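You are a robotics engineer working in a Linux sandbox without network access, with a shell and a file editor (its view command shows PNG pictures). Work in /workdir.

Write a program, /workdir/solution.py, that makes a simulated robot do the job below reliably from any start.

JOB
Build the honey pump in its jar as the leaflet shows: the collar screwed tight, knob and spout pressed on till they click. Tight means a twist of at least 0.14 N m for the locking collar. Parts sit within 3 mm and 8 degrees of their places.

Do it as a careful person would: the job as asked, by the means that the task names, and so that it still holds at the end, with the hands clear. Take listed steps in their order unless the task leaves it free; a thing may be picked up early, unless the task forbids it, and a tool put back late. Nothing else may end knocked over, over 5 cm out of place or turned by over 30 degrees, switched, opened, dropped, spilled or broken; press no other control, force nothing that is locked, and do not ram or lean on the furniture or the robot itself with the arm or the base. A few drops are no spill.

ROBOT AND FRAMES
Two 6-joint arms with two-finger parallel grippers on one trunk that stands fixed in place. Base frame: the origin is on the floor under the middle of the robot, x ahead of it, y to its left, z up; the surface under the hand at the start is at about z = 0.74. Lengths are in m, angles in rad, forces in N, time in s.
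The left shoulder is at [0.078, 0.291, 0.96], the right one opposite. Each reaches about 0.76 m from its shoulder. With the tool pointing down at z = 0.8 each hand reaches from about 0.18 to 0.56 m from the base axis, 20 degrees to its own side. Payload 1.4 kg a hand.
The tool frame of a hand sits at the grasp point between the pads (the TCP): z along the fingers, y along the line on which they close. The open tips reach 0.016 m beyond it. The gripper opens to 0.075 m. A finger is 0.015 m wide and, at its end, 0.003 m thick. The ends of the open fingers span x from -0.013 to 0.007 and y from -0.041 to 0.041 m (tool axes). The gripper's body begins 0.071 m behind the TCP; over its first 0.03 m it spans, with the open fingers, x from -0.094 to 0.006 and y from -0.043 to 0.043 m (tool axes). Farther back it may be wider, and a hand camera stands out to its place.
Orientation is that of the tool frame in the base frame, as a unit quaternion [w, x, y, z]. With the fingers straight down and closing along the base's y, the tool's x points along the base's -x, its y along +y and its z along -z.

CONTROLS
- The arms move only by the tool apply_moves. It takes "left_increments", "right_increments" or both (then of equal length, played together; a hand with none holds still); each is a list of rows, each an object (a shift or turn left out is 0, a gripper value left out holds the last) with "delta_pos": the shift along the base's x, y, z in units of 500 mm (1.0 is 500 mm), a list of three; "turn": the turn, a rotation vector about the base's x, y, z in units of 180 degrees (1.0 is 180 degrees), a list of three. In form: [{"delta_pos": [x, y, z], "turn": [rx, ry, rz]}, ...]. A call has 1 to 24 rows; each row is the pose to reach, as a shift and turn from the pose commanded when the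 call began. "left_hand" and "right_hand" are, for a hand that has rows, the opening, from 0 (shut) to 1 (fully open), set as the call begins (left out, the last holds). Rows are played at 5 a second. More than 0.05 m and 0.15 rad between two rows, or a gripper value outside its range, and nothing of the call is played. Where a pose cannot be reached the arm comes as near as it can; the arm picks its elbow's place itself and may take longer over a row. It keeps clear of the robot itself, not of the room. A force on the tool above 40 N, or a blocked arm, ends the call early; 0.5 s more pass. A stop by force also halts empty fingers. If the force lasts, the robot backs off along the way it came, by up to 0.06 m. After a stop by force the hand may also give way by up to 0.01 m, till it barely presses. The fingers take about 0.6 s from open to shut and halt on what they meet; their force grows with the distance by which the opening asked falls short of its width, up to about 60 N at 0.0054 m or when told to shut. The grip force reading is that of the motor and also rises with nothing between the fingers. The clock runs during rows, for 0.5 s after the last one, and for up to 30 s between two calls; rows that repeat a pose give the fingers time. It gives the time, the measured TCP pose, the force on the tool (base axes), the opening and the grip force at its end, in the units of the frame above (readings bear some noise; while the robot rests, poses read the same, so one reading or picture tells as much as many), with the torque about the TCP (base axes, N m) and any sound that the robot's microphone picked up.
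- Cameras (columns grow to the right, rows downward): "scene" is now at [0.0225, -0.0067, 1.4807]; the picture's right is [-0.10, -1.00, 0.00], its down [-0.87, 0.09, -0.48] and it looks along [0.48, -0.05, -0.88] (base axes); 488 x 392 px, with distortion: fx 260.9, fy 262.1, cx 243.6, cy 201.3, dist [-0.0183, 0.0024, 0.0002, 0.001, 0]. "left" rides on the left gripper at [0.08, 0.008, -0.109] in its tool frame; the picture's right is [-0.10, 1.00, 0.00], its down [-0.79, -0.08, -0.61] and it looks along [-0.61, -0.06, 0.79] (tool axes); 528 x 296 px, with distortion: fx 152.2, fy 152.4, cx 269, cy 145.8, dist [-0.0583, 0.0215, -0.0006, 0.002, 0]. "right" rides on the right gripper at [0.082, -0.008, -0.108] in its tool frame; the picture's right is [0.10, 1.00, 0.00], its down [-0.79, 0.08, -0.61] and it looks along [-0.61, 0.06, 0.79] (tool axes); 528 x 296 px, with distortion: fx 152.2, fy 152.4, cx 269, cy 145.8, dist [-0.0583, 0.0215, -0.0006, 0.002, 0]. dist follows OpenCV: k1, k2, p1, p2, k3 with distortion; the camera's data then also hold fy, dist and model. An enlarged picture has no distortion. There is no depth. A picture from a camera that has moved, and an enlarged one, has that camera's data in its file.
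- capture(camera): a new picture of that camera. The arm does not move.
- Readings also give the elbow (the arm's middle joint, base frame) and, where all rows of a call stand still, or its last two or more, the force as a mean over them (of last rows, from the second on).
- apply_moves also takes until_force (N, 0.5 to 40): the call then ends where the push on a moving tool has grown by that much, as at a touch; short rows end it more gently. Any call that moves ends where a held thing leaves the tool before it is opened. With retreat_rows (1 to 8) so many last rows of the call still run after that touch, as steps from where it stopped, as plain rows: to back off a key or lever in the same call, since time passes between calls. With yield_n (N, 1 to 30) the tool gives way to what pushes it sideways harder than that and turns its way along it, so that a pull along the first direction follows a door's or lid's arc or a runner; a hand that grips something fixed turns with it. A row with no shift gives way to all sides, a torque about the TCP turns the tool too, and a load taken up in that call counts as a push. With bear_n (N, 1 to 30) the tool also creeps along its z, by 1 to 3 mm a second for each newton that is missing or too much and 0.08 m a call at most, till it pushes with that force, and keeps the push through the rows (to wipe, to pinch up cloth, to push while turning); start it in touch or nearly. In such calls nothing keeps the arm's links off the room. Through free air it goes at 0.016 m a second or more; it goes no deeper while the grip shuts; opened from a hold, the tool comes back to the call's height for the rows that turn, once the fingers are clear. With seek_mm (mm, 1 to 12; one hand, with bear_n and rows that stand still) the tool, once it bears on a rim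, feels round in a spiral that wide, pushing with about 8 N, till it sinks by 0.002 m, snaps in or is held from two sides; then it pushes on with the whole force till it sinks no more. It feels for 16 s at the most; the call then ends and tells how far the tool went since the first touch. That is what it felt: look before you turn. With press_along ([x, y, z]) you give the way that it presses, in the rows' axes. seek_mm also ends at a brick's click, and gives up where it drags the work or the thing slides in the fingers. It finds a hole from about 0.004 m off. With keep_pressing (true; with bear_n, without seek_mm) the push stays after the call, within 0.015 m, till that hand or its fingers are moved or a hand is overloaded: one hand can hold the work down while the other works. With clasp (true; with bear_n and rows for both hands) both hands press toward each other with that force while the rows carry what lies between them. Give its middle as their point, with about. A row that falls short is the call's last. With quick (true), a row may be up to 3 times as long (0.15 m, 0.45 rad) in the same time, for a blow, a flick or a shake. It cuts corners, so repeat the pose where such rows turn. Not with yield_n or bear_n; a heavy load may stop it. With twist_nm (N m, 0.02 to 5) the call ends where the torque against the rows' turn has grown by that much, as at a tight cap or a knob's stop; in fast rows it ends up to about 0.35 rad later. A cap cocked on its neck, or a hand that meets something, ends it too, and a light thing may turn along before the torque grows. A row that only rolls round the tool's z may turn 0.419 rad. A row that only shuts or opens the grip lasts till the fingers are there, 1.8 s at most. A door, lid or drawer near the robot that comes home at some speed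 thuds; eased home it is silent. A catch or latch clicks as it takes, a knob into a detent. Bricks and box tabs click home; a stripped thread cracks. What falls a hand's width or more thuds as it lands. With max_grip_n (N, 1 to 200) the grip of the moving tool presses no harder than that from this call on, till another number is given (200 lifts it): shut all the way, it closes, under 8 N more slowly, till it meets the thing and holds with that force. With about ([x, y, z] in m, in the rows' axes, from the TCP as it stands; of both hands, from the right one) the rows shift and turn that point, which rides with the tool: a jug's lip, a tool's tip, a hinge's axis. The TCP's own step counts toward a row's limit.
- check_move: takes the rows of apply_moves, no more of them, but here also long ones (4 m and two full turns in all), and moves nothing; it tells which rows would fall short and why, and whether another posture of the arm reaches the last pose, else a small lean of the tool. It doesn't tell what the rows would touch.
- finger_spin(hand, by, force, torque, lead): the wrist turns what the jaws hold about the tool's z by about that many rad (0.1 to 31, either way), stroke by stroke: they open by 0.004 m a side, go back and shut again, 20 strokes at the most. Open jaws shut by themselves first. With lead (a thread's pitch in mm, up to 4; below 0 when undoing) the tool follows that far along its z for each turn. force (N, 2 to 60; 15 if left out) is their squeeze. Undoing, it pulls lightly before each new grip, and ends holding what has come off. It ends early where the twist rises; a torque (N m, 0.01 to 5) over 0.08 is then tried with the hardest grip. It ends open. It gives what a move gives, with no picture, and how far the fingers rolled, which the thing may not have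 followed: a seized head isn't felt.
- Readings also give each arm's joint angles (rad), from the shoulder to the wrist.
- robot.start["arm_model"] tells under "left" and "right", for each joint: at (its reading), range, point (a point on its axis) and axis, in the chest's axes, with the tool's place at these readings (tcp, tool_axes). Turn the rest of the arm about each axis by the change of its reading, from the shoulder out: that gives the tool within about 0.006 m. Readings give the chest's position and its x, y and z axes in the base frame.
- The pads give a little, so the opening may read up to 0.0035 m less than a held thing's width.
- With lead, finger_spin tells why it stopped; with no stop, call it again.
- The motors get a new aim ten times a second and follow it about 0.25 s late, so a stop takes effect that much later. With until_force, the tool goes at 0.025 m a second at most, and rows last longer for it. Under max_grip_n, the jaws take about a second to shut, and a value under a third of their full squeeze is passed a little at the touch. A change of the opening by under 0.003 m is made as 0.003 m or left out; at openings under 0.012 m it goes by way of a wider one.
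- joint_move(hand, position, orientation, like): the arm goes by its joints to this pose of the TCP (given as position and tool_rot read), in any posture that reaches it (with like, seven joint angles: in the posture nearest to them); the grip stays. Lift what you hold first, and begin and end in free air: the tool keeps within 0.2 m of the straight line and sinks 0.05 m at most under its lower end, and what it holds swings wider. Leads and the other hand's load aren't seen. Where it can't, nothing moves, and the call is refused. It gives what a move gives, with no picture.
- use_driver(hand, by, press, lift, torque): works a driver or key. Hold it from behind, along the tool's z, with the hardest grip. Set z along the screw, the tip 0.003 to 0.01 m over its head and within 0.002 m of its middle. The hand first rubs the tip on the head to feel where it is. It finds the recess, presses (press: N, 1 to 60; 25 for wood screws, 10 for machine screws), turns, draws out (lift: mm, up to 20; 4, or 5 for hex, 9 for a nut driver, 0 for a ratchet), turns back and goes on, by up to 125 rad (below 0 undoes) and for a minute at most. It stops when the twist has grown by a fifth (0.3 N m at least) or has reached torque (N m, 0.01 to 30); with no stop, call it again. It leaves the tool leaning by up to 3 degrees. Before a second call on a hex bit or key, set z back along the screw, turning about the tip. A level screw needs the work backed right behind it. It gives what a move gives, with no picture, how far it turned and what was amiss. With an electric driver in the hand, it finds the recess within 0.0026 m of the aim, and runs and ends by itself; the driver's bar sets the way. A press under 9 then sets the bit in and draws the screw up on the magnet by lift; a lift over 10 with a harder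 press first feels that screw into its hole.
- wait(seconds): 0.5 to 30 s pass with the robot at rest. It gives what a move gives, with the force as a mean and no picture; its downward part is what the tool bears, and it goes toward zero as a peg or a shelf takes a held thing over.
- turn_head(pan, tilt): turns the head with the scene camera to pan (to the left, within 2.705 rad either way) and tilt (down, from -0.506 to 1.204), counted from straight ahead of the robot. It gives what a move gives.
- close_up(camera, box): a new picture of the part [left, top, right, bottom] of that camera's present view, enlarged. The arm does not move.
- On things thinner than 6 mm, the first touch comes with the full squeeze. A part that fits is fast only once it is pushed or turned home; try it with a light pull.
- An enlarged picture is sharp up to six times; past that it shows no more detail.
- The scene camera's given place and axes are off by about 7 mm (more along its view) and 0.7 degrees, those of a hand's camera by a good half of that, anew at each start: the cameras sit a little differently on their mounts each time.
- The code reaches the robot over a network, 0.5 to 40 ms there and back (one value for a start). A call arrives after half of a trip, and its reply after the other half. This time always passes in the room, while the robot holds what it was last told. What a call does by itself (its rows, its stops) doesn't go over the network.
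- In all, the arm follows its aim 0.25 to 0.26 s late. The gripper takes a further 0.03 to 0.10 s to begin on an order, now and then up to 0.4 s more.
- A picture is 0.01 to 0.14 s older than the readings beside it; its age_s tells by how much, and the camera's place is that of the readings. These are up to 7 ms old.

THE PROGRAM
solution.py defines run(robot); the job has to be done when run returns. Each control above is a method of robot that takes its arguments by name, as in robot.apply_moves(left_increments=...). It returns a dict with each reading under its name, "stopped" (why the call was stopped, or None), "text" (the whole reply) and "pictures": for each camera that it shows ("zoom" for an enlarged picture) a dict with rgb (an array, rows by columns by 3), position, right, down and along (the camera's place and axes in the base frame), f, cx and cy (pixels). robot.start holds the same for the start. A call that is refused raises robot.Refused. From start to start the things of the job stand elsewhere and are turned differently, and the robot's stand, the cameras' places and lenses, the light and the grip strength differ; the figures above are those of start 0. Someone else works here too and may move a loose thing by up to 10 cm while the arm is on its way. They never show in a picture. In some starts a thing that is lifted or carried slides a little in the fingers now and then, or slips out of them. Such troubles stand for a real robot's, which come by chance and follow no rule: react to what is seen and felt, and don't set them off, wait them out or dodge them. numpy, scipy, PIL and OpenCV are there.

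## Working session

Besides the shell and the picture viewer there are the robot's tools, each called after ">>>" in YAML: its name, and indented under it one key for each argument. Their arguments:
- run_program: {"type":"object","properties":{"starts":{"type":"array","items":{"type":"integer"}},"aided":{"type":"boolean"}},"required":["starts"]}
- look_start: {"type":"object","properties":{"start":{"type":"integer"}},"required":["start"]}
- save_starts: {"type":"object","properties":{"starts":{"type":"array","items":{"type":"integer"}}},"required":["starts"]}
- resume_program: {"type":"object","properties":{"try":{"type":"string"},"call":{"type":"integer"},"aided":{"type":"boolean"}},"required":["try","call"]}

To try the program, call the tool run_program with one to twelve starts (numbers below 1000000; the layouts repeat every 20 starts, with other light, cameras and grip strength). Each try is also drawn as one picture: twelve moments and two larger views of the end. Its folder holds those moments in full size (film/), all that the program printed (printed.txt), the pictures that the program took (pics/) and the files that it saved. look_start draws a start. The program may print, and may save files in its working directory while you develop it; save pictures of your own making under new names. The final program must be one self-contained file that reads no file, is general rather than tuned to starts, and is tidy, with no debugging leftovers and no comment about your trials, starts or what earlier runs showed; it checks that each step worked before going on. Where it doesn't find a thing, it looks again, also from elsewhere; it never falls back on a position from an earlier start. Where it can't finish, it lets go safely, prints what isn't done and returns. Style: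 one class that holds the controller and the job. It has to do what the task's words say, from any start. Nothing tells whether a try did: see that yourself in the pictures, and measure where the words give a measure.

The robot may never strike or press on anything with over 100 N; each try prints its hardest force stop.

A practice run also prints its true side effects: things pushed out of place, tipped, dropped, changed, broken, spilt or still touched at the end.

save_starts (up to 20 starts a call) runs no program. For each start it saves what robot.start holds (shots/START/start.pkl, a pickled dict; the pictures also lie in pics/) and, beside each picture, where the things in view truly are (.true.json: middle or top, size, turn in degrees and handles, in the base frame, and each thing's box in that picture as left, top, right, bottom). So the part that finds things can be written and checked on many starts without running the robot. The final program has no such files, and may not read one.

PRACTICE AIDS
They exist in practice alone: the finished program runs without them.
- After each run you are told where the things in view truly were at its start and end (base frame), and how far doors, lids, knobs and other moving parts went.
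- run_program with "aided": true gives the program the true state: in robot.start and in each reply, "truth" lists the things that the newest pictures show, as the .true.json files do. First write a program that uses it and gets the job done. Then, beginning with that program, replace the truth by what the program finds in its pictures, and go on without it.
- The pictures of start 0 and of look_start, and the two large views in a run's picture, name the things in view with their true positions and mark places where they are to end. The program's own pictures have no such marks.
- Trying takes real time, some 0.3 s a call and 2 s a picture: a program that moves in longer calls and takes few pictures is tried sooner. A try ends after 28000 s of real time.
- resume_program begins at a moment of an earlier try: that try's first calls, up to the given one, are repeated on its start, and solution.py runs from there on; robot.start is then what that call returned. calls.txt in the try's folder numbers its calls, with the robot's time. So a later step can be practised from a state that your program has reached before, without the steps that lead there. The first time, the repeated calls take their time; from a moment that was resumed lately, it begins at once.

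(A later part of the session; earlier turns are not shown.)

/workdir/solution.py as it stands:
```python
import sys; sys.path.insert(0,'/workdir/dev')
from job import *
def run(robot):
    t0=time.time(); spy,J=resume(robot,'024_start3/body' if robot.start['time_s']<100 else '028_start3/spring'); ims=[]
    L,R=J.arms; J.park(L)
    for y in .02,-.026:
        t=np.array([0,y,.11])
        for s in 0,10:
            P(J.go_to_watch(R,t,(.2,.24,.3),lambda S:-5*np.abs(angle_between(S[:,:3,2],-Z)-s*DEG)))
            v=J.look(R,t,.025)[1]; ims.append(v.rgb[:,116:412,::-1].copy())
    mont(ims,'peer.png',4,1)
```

View /tmp/v.png

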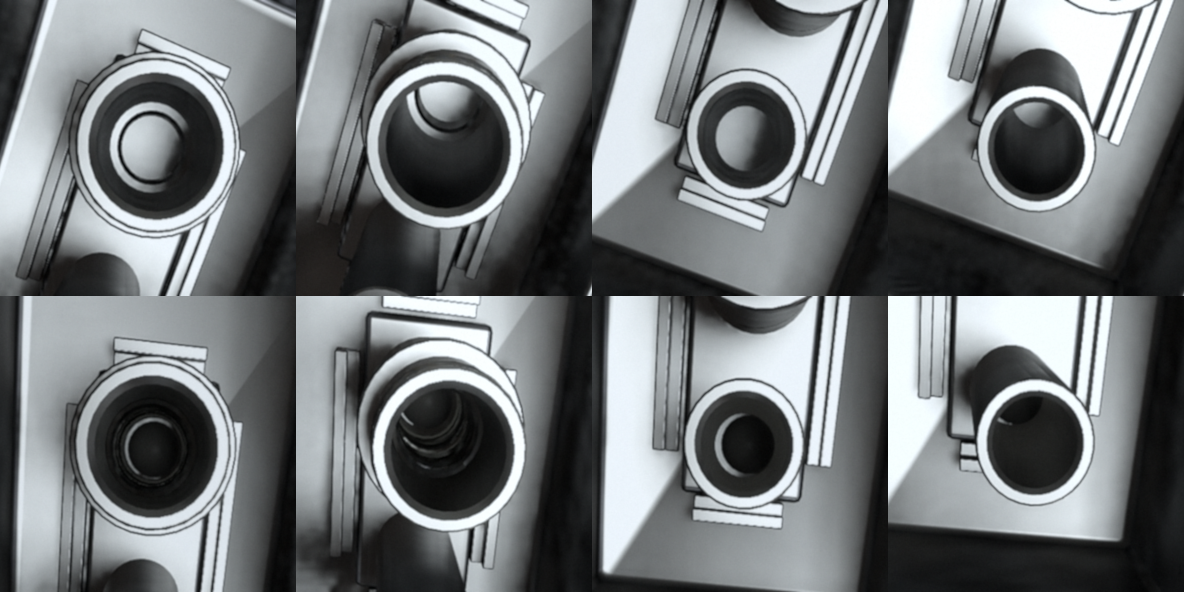

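```bash
cd /workdir && wc -l src/*.py dev/*.py && cat build.py
```

```text
   101 src/a_head.py
    92 src/b_shapes.py
    77 src/c_parts.py
   303 src/d_vision.py
   200 src/d_wfind.py
   178 src/e_arm.py
    66 src/f_grips.py
   198 src/g_control.py
    99 src/h_look.py
    72 src/i_survey.py
   102 src/j_plan.py
   130 src/k_handle.py
    57 src/l_job.py
  1675 dev/core.py
    21 dev/det.py
    13 dev/det2.py
     2 dev/ed.py
    17 dev/geo0.py
    85 dev/job.py
    64 dev/kit.py
    51 dev/models0.py
    21 dev/press_run.py
    91 dev/rb.py
    56 dev/shapefit.py
    10 dev/show.py
    14 dev/steps_run.py
    17 dev/survey_run.py
    28 dev/t1.py
    30 dev/t2.py
    24 dev/t3.py
    10 dev/t4.py
     9 dev/t5.py
    31 dev/t6.py
    22 dev/t7.py
    32 dev/t8.py
  3998 total
import glob,sys
src=''.join(open(f).read() for f in sorted(glob.glob('/workdir/src/*.py')))
open('/workdir/dev/core.py','w').write(src)
if len(sys.argv)>1 and sys.argv[1]=='final': open('/workdir/solution.py','w').write(src)
print(src.count('\n'),'lines; longest',max(map(len,src.split('\n'))))
```

```bash
cd /workdir && cat src/a_head.py src/b_shapes.py src/c_parts.py src/d_vision.py
```

```text
"""Builds the honey pump in its jar, step by step as the leaflet shows.

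All places are held in the kit's frame: its origin is on the board under the middle of the jar,
x points away from the robot and z up. Cameras and parts are placed in it by fitting the outlines
of their models to the edges in the pictures.
"""
import contextlib
import itertools
from types import SimpleNamespace as Record

import cv2
import numpy as np
from scipy.sparse.csgraph import dijkstra
from scipy.spatial import ConvexHull
from scipy.spatial.transform import Rotation

MM = 0.001
DEG = np.pi / 180
X, Y, Z = np.eye(3)


# ---------------------------------------------------------------- rigid motions
# These take single vectors and poses (4 x 4) as well as stacks of them.

def rot(vectors):
    vectors = np.array(vectors, float)
    return Rotation.from_rotvec(vectors.reshape(-1, 3)).as_matrix().reshape(vectors.shape + (3,))


def rotvec(matrices):
    return Rotation.from_matrix(matrices.reshape(-1, 3, 3)).as_rotvec().reshape(matrices.shape[:-1])


def pose(position=(0, 0, 0), rotation=np.eye(3)):
    frame = np.zeros(np.broadcast_shapes(np.shape(position)[:-1], rotation.shape[:-2]) + (4, 4))
    frame[..., :3, :3], frame[..., :3, 3], frame[..., 3, 3] = rotation, position, 1
    return frame


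def spin(axis, angles):
    return pose(rotation=rot(np.multiply.outer(angles, axis)))


def inverse(frame):
    back = frame[..., :3, :3].swapaxes(-1, -2)
    return pose(-(back @ frame[..., :3, 3:])[..., 0], back)


def carry(frame, points):
    points = np.asarray(points, float)
    shift = frame[..., :3, 3] if points.ndim == 1 else frame[..., None, :3, 3]
    return points @ frame[..., :3, :3].swapaxes(-1, -2) + shift


def twist(first, second):
    """The shift and turn from one pose to another, in the axes of the first."""
    step = inverse(first) @ second
    return np.concatenate([step[..., :3, 3], rotvec(step[..., :3, :3])], -1)


def twisted(frame, step):
    return frame @ pose(step[..., :3], rot(step[..., 3:]))


def between(first, second, share):
    return twisted(first, share * twist(first, second))


def length(vectors):
    return np.linalg.norm(vectors, axis=-1)


def unit(vectors):
    return np.asarray(vectors, float) / (length(vectors)[..., None] + 1e-12)


def angle_between(first, second):
    return np.arccos(np.clip((unit(first) * unit(second)).sum(-1), -1, 1))


def swing(first, second):
    """The shortest rotation that takes one direction to another."""
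    axis = np.cross(first, np.add(second, (1e-8, 0.7e-8, 0.4e-8)))
    return rot(unit(1e6 * axis) * angle_between(first, second)[..., None])


def grid(*ranges):
    return np.array(list(itertools.product(*ranges)), float)


def twist_grid(*ranges):
    """All shifts (mm) and turns (degrees) from six ranges."""
    return grid(*ranges) * np.repeat([MM, DEG], 3)


def steps(low, high, step):
    return np.arange(low, high + step / 2, step)


def thinned(count, most):
    return np.unique(np.linspace(0, count - 1, min(count, most)).astype(int))


# ---------------------------------------------------------------- shapes
# A shape has edges, for finding it in pictures, and convex solids, for what it hides
# and touches. An edge sample is a point, a tangent and the radius that rounds it.
# The makers below take millimetres.

def edge(points, radius=0.0, step=2.0):
    points = np.asarray(points, float)
    run = np.r_[0, np.cumsum(length(np.diff(points, axis=0)))]
    marks = np.linspace(0, run[-1], 2 * max(2, round(run[-1] / step)) + 1)
    places = np.transpose([np.interp(marks, run, column) for column in points.T])
    middles = places[1::2] * MM
    return np.c_[middles, unit(np.diff(places[::2], axis=0)), np.full(len(middles), radius * MM)]


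def hoop(radius, height, centre=(0, 0), count=72):
    turn = np.linspace(0, 2 * np.pi, count + 1)
    return np.c_[centre[0] + radius * np.cos(turn), centre[1] + radius * np.sin(turn),
                 np.full(count + 1, height)]


def circle(radius, height, centre=(0, 0), rounding=0.0):
    return edge(hoop(radius, height, centre), rounding, min(radius / 4, 2.0))


def oblong(half_x, half_y, radius, height):
    signs = (1, 1), (-1, 1), (-1, -1), (1, -1)
    arcs = [hoop(radius, height, np.multiply(sign, (half_x - radius, half_y - radius)), 16)[4 * k:4 * k + 5]
            for k, sign in enumerate(signs)]
    return np.vstack(arcs + [arcs[0][:1]])


def faces(points):
    planes = ConvexHull(np.asarray(points, float) * MM).equations
    return planes[np.unique(planes.round(5) + 0.0, axis=0, return_index=True)[1]]


def solid(points, *holes):
    corners = np.asarray(points, float) * MM
    middle = (corners.min(0) + corners.max(0)) / 2
    return Record(planes=faces(points), holes=[faces(hole) for hole in holes], middle=middle,
                  reach=length(corners - middle).max(), corners=corners)


def drum(profile, centre=(0, 0)):
    return np.vstack([hoop(radius, height, centre, 16)[1:] for radius, height in profile])


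def shape(*pieces, opaque=True):
    edges = [piece for piece in pieces if isinstance(piece, np.ndarray)]
    solids = [piece for piece in pieces if hasattr(piece, "planes")]
    for piece in pieces:
        if hasattr(piece, "solids"):
            edges.append(piece.edges)
            solids += piece.solids
    corners = np.vstack([piece.corners for piece in solids])
    middle = (corners.min(0) + corners.max(0)) / 2
    return Record(edges=np.vstack(edges + [np.zeros((0, 7))]), solids=solids, opaque=opaque, corners=corners,
                  middle=middle, reach=length(corners - middle).max())


def cylinder(radius, low, high, centre=(0, 0), bore=0.0, rims=(0, 1)):
    """An upright cylinder or tube; rims tells which of its two ends show as circles."""
    mouths = [circle(bore, (low, high)[end], centre) for end in rims if bore]
    holes = [drum([(bore, low - 1), (bore, high + 1)], centre)] if bore else []
    return shape(edge([(*centre, low), (*centre, high)], radius), *mouths,
                 *[circle(radius, (low, high)[end], centre) for end in rims],
                 solid(drum([(radius, low), (radius, high)], centre), *holes))


def box(xs, ys, zs, step=3.0, holes=(), foot=True):
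    corners = grid(xs, ys, zs)
    pairs = [(a, b) for a, b in itertools.combinations(corners, 2)
             if np.sum(a != b) == 1 and (foot or max(a[2], b[2]) > zs[0])]
    return shape(*[edge(pair, 0, step) for pair in pairs], solid(corners, *holes))


def pipe(path, radius):
    path = np.asarray(path, float)
    rods = [a + drum([(radius, 0), (radius, length(b - a))]) @ swing(Z, b - a).T for a, b in zip(path, path[1:])]
    return shape(edge(path, radius), *map(solid, rods))


def sphere(radius):
    profile = [(radius * np.cos(turn), radius * np.sin(turn)) for turn in np.linspace(-1.4, 1.4, 6)]
    return shape(*[edge(np.roll(hoop(0.01, 0), k, 1), radius, 0.005) for k in range(3)], solid(drum(profile)))


def beads(points, radius):
    """Small balls (middle and radius) that stand for a moving thing when its way is checked."""
    return np.c_[points, np.full(len(points), radius)] * MM


# ---------------------------------------------------------------- the kit

BARREL, OUTLET = (0, 20), (0, -26)
BOARD_X, BOARD_Y, BOARD_THICK, TABLE_HEIGHT = (-170, 110), (-270, 270), 14, 0.74
TEES = (-125, 115), (-125, 205)
JAR_FLOOR, JAR_TOP, LID_THICK = 4, 90, 3.6
COLLAR_WIDTH, COLLAR_HOME = 42.3 * MM, 94 * MM

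BOARD = box(BOARD_X, BOARD_Y, (-BOARD_THICK, 0), 6, foot=False)
STANDS = shape(
    cylinder(16.7, 0, 13.8, (-50, 205), 12.4), cylinder(6.7, 0, 13.7, (-50, 125)),
    cylinder(13.8, 0, 16.4, (-80, -216), 8.9), box((-134.5, -123), (-223.8, -208.2), (0, 46.8), foot=False),
    *[cylinder(7.3, 0, 7, tee, rims=(0,)) for tee in TEES],
    *[box(xs, ys, (0, 16.3), foot=False) for xs in ((-56, -24), (24, 56)) for ys in ((-82, -76), (76, 82))],
    *[solid(grid(xs, ys, (0, 16))) for xs in ((-56, -49), (49, 56)) for ys in ((-76, -51), (51, 76))])
JAR = shape(
    edge(oblong(46, 72.7, 5, JAR_TOP + 0.2), 0, 3), edge(oblong(48, 75, 6, JAR_TOP - 0.3), 0, 3),
    edge([(-48, y, z) for y, z in ((50, 35.2), (50, 68.4), (-50, 68.4), (-50, 35.2), (50, 35.2))], 0, 3),
    *[edge([(x, y, 18), (x, y, 88)], 6, 3) for x, y in grid((-42, 42), (-69, 69))],
    solid(np.vstack([oblong(48, 75, 6, z) for z in (0, JAR_TOP)]), np.vstack([oblong(46, 73, 4, z) for z in (4, 99)])))
TABLE = shape(solid(grid((-235, 450), (-900, 330), (-60, -BOARD_THICK))))
LANDMARKS = "board", "stands", "jar"
# Room that the hands leave alone, for what stands beside and behind the board.
KEEP_OUT = shape(solid(np.vstack([oblong(100, 90, 60, -14), oblong(85, 75, 60, 70), oblong(50, 40, 39, 130)])
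                       + (-15, -420, 0)),
                 solid(grid((-200, 150), (-900, -530), (-14, 50))),
                 solid([(x, y, z) for x, z in ((185, -14), (400, -14), (270, 265), (320, 265)) for y in (-170, 215)]))


def body_shape():
    return shape(box((-19, 19), (-41, 41), (0, 7.6)), cylinder(15.8, 7.6, 82, BARREL, 11.9, ()),
                 cylinder(19.2, 82, 85.6, BARREL), cylinder(15.8, 85.6, 112, BARREL, 11.9, (1,)),
                 circle(15.8, 7.6, BARREL), cylinder(12.25, 7.6, 103.7, OUTLET, 9.1))


def lid_shape():
    holes = (16.9, BARREL), (13.35, OUTLET)
    return shape(box((-48, 48), (-75, 75), (0, LID_THICK), 3, [drum([(r, -1), (r, 5)], at) for r, at in holes]),
                 *[circle(r, z, at) for r, at in holes for z in (0, LID_THICK)],
                 box((33.5, 43), (-24.4, 24.4), (LID_THICK, 28)))


def spring_shape():
    turns = np.linspace(0, 9.5, 300)
    wire = np.c_[10.05 * np.cos(2 * np.pi * turns), 10.05 * np.sin(2 * np.pi * turns),
                 np.interp(turns, (1.05, 8.45), (1.1, 54.1))]
    return shape(edge(wire, 0.9, 4), solid(drum([(11, 0), (11, 55)])), opaque=False)


def knob_shape():
    dome = [(5.5 + 13.6 * np.cos(turn), 10.2 + 13.6 * np.sin(turn)) for turn in np.linspace(0, 1.57, 5)]
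    return shape(edge([(0, 0, 0), (0, 0, 10.2)], 19), circle(19, 0), circle(5, 0),
                 circle(5.5, 10.2, rounding=13.6), solid(drum([(19, 0)] + dome), drum([(5, -1), (5, 12)])))


def spout_shape():
    bend = [(-11.6 * (1 - np.cos(turn)), 0, 24.1 + 11.6 * np.sin(turn)) for turn in np.linspace(0, np.pi / 2, 4)]
    path = np.array([(0, 0, 13.4), *bend, (-65.8, 0, 35.7), (-78.5, 0, 18.3)])
    mouth = hoop(5.3, 0) @ swing(Z, path[-1] - path[-2]).T + path[-1]
    return shape(cylinder(8.35, -14.5, 0, rims=()), circle(7.1, -16), cylinder(12.5, 0, 13.4),
                 pipe(path, 5.3), edge(mouth, 0, 1.5))


SHAPES = {
    "body": body_shape(),
    "ball": sphere(8),
    "spring": spring_shape(),
    "plunger": shape(cylinder(11.25, 0, 13), cylinder(4.85, 13, 83.4, rims=(1,)), circle(3.7, 85),
                     solid(drum([(4.85, 83.4), (3.7, 85)]))),
    "lid": lid_shape(),
    "collar": shape(cylinder(21.15, 0, 23, bore=16.5, rims=(0,)), cylinder(21.15, 23, 26, bore=5.6, rims=(1,))),
    "ring": cylinder(11.8, 0, 11, bore=5.5),
    "knob": knob_shape(),
    "spout": spout_shape(),
}


# ---------------------------------------------------------------- seeing
# A node is a pose that a fit may change; a thing is a shape at the end of a chain of nodes.

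def node(frame, shift=None, turn=None):
    """A pose, with its uncertainty along and about its own axes (none: it is held fixed)."""
    made = Record(pose=frame.copy(), prior=frame.copy(), weight=None)
    if shift is not None:
        made.weight = np.diag(1 / np.r_[np.ones(3) * shift, np.ones(3) * turn] ** 2)
    return made


def placed(chain):
    frame = np.eye(4)
    for link in chain:
        frame = frame @ link.pose
    return frame


def thing(name, form, *chain, margin=0.0):
    return Record(name=name, shape=form, chain=chain, margin=margin)


def told_camera(picture):
    axes = np.c_[picture["right"], picture["down"], picture["along"]]
    return pose(picture["position"], Rotation.from_matrix(axes).as_matrix())


def zoom_box(lens, point, radius):
    """The box of a camera's picture that holds a ball, which is given in the camera's frame."""
    size = np.array(lens["rgb"].shape[1::-1])
    depth = max(point[2], 0.05)
    slope = np.clip(point[:2] / depth, -1.8, 1.8)
    bulge = np.polyval([lens["dist"][1], lens["dist"][0], 1], slope @ slope) if "dist" in lens else 1
    half = size * np.clip(lens["f"] * radius * length(point) / depth ** 2 / size[1], 1 / 12, 1 / 2)
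    middle = np.clip(lens["f"] * bulge * slope + (lens["cx"], lens["cy"]), half, size - half)
    return np.r_[middle - half, middle + half].round().astype(int).tolist()


def make_view(picture):
    rgb = np.ascontiguousarray(picture["rgb"])
    focal = np.array([picture["f"], picture.get("fy", picture["f"])])
    centre = np.array([picture["cx"], picture["cy"]]) - 0.5
    if picture.get("dist") is not None:
        lens = np.array([[focal[0], 0, centre[0]], [0, focal[1], centre[1]], [0, 0, 1]])
        maps = cv2.initUndistortRectifyMap(lens, np.array(picture["dist"], float), None, lens,
                                           rgb.shape[1::-1], cv2.CV_32FC1)
        rgb = cv2.remap(rgb, *maps, cv2.INTER_CUBIC, borderMode=cv2.BORDER_REPLICATE)
    smooth = cv2.GaussianBlur(rgb.astype(np.float32), (0, 0), 0.6)
    across, down = (cv2.Scharr(smooth, -1, *way, scale=1 / 32) for way in ((1, 0), (0, 1)))
    tensor = np.dstack([(across * across).mean(2), (across * down).mean(2), (down * down).mean(2)])
    tensor /= (cv2.GaussianBlur(smooth.mean(2), (0, 0), 1.5)[..., None] + 25) / 150
    grain = np.sqrt(np.percentile(tensor[..., 0] + tensor[..., 2], 30))
    told = told_camera(picture)
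    return Record(rgb=rgb, focal=focal, centre=centre, size=np.array(rgb.shape[1::-1]), tensor=tensor,
                  faint=max(1.5, 2.5 * grain), told=told, chain=(node(told),), things=[])


def project(view, points):
    """Pixels of points that are given in the camera's own frame."""
    return points[..., :2] / np.maximum(points[..., 2:], 1e-4) * view.focal + view.centre


def span(planes, eye, rays, margin):
    """Where rays from the eye enter and leave a convex solid, in parts of their length."""
    rate = rays @ planes[:, :3].T
    cut = -(planes[:, :3] @ eye + planes[:, 3] + margin) / np.where(np.abs(rate) < 1e-12, 1e-12, rate)
    return np.where(rate < -1e-12, cut, -np.inf).max(1), np.where(rate < -1e-12, np.inf, cut).min(1)


def hidden(eye, points, things, margin=0.3 * MM, start=0.0):
    """Which points the things hide from the eye; the first stretch of each ray may be left out."""
    blocked = np.zeros(len(points), bool)
    for other in (other for other in things if other.shape.opaque):
        back = inverse(placed(other.chain))
        origin = carry(back, eye)
        rays = carry(back, points) - origin
        lengths = (rays * rays).sum(1)
        for piece in other.shape.solids:
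            way = piece.middle - origin
            near = np.flatnonzero(~blocked & (way @ way - (rays @ way) ** 2 / lengths < piece.reach ** 2))
            if len(near):
                enter, leave = span(piece.planes, origin, rays[near], margin)
                enter, leave = np.maximum(enter, start / np.sqrt(lengths[near])), np.minimum(leave, 1)
                hit = enter < leave
                for hole in piece.holes:
                    first, last = span(hole, origin, rays[near], -margin)
                    hit &= (first > enter) | (last < leave)
                blocked[near[hit]] = True
    return blocked


def contour(form, eye):
    """The points and tangents of a shape's outline, seen from a point in its own frame."""
    points, tangents, radii = form.edges[:, :3], form.edges[:, 3:6], form.edges[:, 6:]
    toward = eye - points
    toward -= tangents * (toward * tangents).sum(1, keepdims=True)
    lean = np.minimum(radii / length(toward)[:, None], 1)
    toward = unit(toward)
    middle = points + radii * lean * toward
    aside = radii * np.sqrt(1 - lean ** 2) * np.cross(tangents, toward)
    round_ones = radii[:, 0] > 0
    return np.vstack([middle + aside, (middle - aside)[round_ones]]), np.vstack([tangents, tangents[round_ones]])


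def outline(view, item, others):
    """The visible outline of a thing: points in the world, their pixels and normals."""
    camera, frame = placed(view.chain), placed(item.chain)
    points, tangents = contour(item.shape, carry(inverse(frame), camera[:3, 3]))
    points, tangents = carry(frame, points), tangents @ frame[:3, :3].T @ camera[:3, :3]
    local = carry(inverse(camera), points)
    pixels = project(view, local)
    along = tangents[:, :2] - local[:, :2] * tangents[:, 2:] / np.maximum(local[:, 2:], 1e-4)
    keep = np.flatnonzero((local[:, 2] > 0.02) & (pixels > 3).all(1) & (pixels < view.size - 4).all(1)
                          & (length(along) > 0.25))
    keep = keep[~hidden(camera[:3, 3], points[keep], others, start=50 * MM)]
    return points[keep], pixels[keep], unit(along[keep, ::-1] * (1, -1))


def edge_marks(view, pixels, normals, reach):
    """Along each normal: the places (pixels) and worths (0 to 1) of the picture's edges."""
    steps = np.arange(-reach - 1, reach + 2, dtype=np.float32)
    grid = (pixels[:, None] + steps[:, None] * normals[:, None]).astype(np.float32)
    side = (normals[:, None, ::-1] * (1.3, -1.3)).astype(np.float32)
    tensor = sum(cv2.remap(view.tensor, grid + k * side, None, cv2.INTER_LINEAR) for k in (-1, 0, 1)) / 3
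    nx, ny = normals[:, :1], normals[:, 1:]
    power = np.maximum(tensor[..., 0] * nx * nx + 2 * tensor[..., 1] * nx * ny + tensor[..., 2] * ny * ny, 0)
    aligned = power / (tensor[..., 0] + tensor[..., 2] + 1e-6)
    level = np.sqrt(power)
    before, here, after = level[:, :-2], level[:, 1:-1], level[:, 2:]
    worth = np.clip(1 - view.faint / (here + 1e-6), 0, 1) * np.clip(4 * aligned[:, 1:-1] - 2.6, 0, 1)
    worth *= (here >= before) & (here > after)
    places = steps[1:-1] + np.clip((before - after) / (2 * (before - 2 * here + after) - 1e-6), -0.5, 0.5)
    best = np.argsort(-worth / (1 + np.abs(places) / reach), axis=1)[:, :6]
    return np.take_along_axis(places, best, 1), np.take_along_axis(worth, best, 1)


def gather(views, free, slack, names):
    """For every outline point: how the free nodes move it, and the edges that lie near it."""
    rows = []
    for view in views:
        camera = placed(view.chain)
        for item in view.things:
            moved = [(link, chain[:k + 1], sign) for chain, sign in ((item.chain, 1), (view.chain, -1))
                     for k, link in enumerate(chain) if id(link) in free
                     and not any(link is other for other in (view.chain if sign > 0 else item.chain))]
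            if not moved or not len(item.shape.edges) or (names and item.name not in names):
                continue
            points, pixels, normals = outline(view, item, view.things)
            if len(points) < 4:
                continue
            local = carry(inverse(camera), points)
            scaled = normals * view.focal / local[:, 2:]
            pull = np.c_[scaled, -(scaled * local[:, :2]).sum(1) / local[:, 2]] @ camera[:3, :3].T
            slopes = np.zeros((len(points), 6 * len(free)))
            for link, chain, sign in moved:
                frame = placed(chain)
                way = sign * pull @ frame[:3, :3]
                column = 6 * free[id(link)]
                slopes[:, column:column + 6] = np.c_[way, np.cross(carry(inverse(frame), points), way)]
            spread = np.clip(slack * view.focal[0] / local[:, 2], 0.8, 14)
            places, worths = edge_marks(view, pixels, normals, int(2 * spread.max()) + 3)
            rows.append((slopes, places, worths, spread, np.full(len(points), min(1, 60 / len(points)) ** 0.5)))
    return [np.concatenate(column) for column in zip(*rows)]


def fit(views, nodes, slacks=(2 * MM, 0.7 * MM, 0), names=None, hold=None):
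    """Moves the nodes till the outlines lie on the pictures' edges; gives the information matrix."""
    free = {id(link): k for k, link in enumerate(nodes)}
    prior = np.zeros((6 * len(nodes),) * 2)
    for k, link in enumerate(nodes):
        prior[6 * k:6 * k + 6, 6 * k:6 * k + 6] = link.weight
    information = prior
    for slack in slacks:
        found = gather(views, free, slack, names)
        if not found:
            break
        slopes, places, worths, spread, share = found
        home = np.concatenate([twist(link.pose, link.prior) for link in nodes])
        step = np.zeros(len(home))
        for narrowing in (1, 1, 0.8, 0.8, 0.6, 0.6, 0.5, 0.5):
            width = np.maximum(spread * narrowing, 0.8)
            belief = worths * np.exp(-0.5 * ((places - (slopes @ step)[:, None]) / width[:, None]) ** 2)
            total = belief.sum(1)
            weights = share * total / (total + 0.15) / (1.5 * width) ** 2
            information = prior + (slopes.T * weights) @ slopes
            aim = (belief * places).sum(1) / (total + 1e-9)
            step = np.linalg.solve(information, prior @ home + slopes.T @ (weights * aim))
        for k, link in enumerate(nodes):
            link.pose = twisted(link.pose, step[6 * k:6 * k + 6])
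        if hold:
            hold()
    return information - prior


def agreement(views, name, tolerance=1.2):
    """The part of a thing's visible outline that lies on edges, and the number of its points."""
    hits = []
    for view in views:
        for item in view.things:
            if item.name == name:
                _, pixels, normals = outline(view, item, view.things)
                if len(pixels):
                    places, worths = edge_marks(view, pixels, normals, 3)
                    hits.append((np.minimum(2 * worths, 1) * np.exp(-0.5 * (places / tolerance) ** 2)).max(1))
    hits = np.concatenate(hits + [[]])
    return (hits.mean() if len(hits) else 0.0), len(hits)


def edge_distances(view, ignored=False):
    """For each of eight directions, every pixel's distance to the nearest edge that faces it."""
    xx, xy, yy = np.moveaxis(view.tensor, 2, 0)
    level, facing = np.sqrt(xx + yy), 0.5 * np.arctan2(2 * xy, xx - yy)
    columns, rows = np.meshgrid(*[np.arange(n, dtype=np.float32) for n in view.size])
    ridge = (level > 1.8 * view.faint) > ignored
    for sign in (-1, 1):
        ridge &= level >= cv2.remap(level, columns + sign * np.cos(facing), rows + sign * np.sin(facing),
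                                    cv2.INTER_LINEAR)
    return np.array([cv2.distanceTransform((~ridge | (np.cos(2 * facing - k * np.pi / 4) < 0.77)).astype(np.uint8),
                                           cv2.DIST_L2, 3) for k in range(8)])


def look_up(maps, pixels, normals):
    """The values of eight maps, one for each direction, at outline pixels (0 outside of the picture)."""
    bins = np.round(np.arctan2(normals[..., 1], normals[..., 0]) * (8 / np.pi)).astype(int) % 8
    size = maps.shape[:0:-1]
    spots = np.clip(pixels + 0.5, -1, size).astype(int)
    inside = (spots.min(-1) > 0) & (spots[..., 0] < size[0]) & (spots[..., 1] < size[1])
    return inside * maps[bins, inside * spots[..., 1], inside * spots[..., 0]]


def try_motions(view, motions, tolerance, names=None, most=120):
    """Scores motions of the named things, given in the world, by how their outlines meet edges."""
    found = [outline(view, item, view.things) for item in view.things
             if len(item.shape.edges) and (not names or item.name in names)]
    found = [[column[thinned(len(column), most)] for column in columns] for columns in found]
    points, _, normals = map(np.concatenate, zip(*found))
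    motions = inverse(placed(view.chain)) @ motions
    local = points @ motions[:, :3, :3].transpose(0, 2, 1) + motions[:, None, :3, 3]
    closeness = 1 / (1 + (edge_distances(view) / tolerance) ** 2)
    return look_up(closeness, project(view, local), normals).sum(1) / (len(points) + 1)


def clearance(frames, balls, things, enough=30 * MM):
    """For each frame: the least gap between the beads that it carries and the things."""
    points = carry(frames, balls[:, :3]).reshape(-1, 3)
    gaps = np.full(len(points), enough)
    for item in things:
        frame, radii = placed(item.chain), np.resize(balls[:, 3] + item.margin, len(points))
        extent, near = carry(frame, item.shape.corners), np.arange(len(points))
        for k in 2, 1, 0:
            beyond = np.abs(points[near, k] - (extent[:, k].min() + extent[:, k].max()) / 2) - np.ptp(extent[:, k]) / 2
            near = near[beyond < radii[near] + enough]
        local = carry(inverse(frame), points[near])
        for piece in item.shape.solids:
            close = length(local - piece.middle) < piece.reach + radii[near] + enough
            spots, chosen = np.c_[local[close], np.ones(close.sum())], near[close]
            gap = (spots @ piece.planes.T).max(1)
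            for hole in piece.holes:
                gap = np.maximum(gap, -(spots @ hole.T).max(1))
            gaps[chosen] = np.minimum(gaps[chosen], gap - radii[chosen])
    return gaps.reshape(frames.shape[:-2] + (len(balls),)).min(-1)


def colours(view, points):
    """The picture's colours at points in the world (black outside of it)."""
    pixels = project(view, carry(inverse(placed(view.chain)), points.reshape(-1, 3))).astype(np.float32)
    return cv2.remap(view.rgb, pixels.reshape(len(points), -1, 2), None, cv2.INTER_LINEAR).reshape(points.shape)


def board_guesses(view):
    """Poses of the kit, in the frame of the view, at which the board covers the most blue."""
    cell, height = 5 * MM, TABLE_HEIGHT + BOARD_THICK * MM
    xs, ys = steps(-0.1, 1.1, cell), steps(-0.8, 0.8, cell)
    red, green, blue = colours(view, grid(xs, ys, [height]).reshape(len(xs), len(ys), 3)).astype(np.float32).T
    bluish = (((blue - red) > 0.12 * (red + green + blue + 30)) & (blue > green)).T.astype(np.float32) - 0.25
    offsets = grid(steps(-0.34, 0.34, cell), steps(-0.34, 0.34, cell), [0])
    found = []
    for yaw in steps(-45, 45, 3) * DEG:
        x, y, _ = (offsets @ rot(yaw * Z)).T / MM
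        inside = (x > BOARD_X[0]) & (x < BOARD_X[1]) & (y > BOARD_Y[0]) & (y < BOARD_Y[1])
        cover = cv2.filter2D(bluish, -1, inside.reshape(137, 137).astype(np.float32) / inside.sum())
        row, column = np.unravel_index(cover.argmax(), cover.shape)
        found.append((cover.max(), pose((xs[row], ys[column], height), rot(yaw * Z))))
    return [frame for cover, frame in sorted(found, key=lambda item: -item[0])[:3] if cover > 0.1]


def lock_on(views, link, motions, slack):
    """Places a camera's node from afar: tries its motions, and refines the best few by the kit's edges."""
    start, best = link.pose, (-1.0, link.pose)
    scores = sum(try_motions(view, start @ inverse(start @ motions), 2.5, LANDMARKS) for view in views)
    for k in np.argsort(-scores)[:4]:
        link.pose = start @ motions[k]
        fit(views, [link], slack * np.array([1, 0.6, 0.35, 0.2, 0]), LANDMARKS)
        best = max(best, (kit_agreement(views), link.pose), key=lambda item: item[0])
    link.pose = best[1]
    return best[0]


def kit_agreement(views):
    shares, counts = np.transpose([agreement(views, name) for name in LANDMARKS])
    return shares @ np.minimum(counts, 60) / max(np.minimum(counts, 60).sum(), 100)
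```

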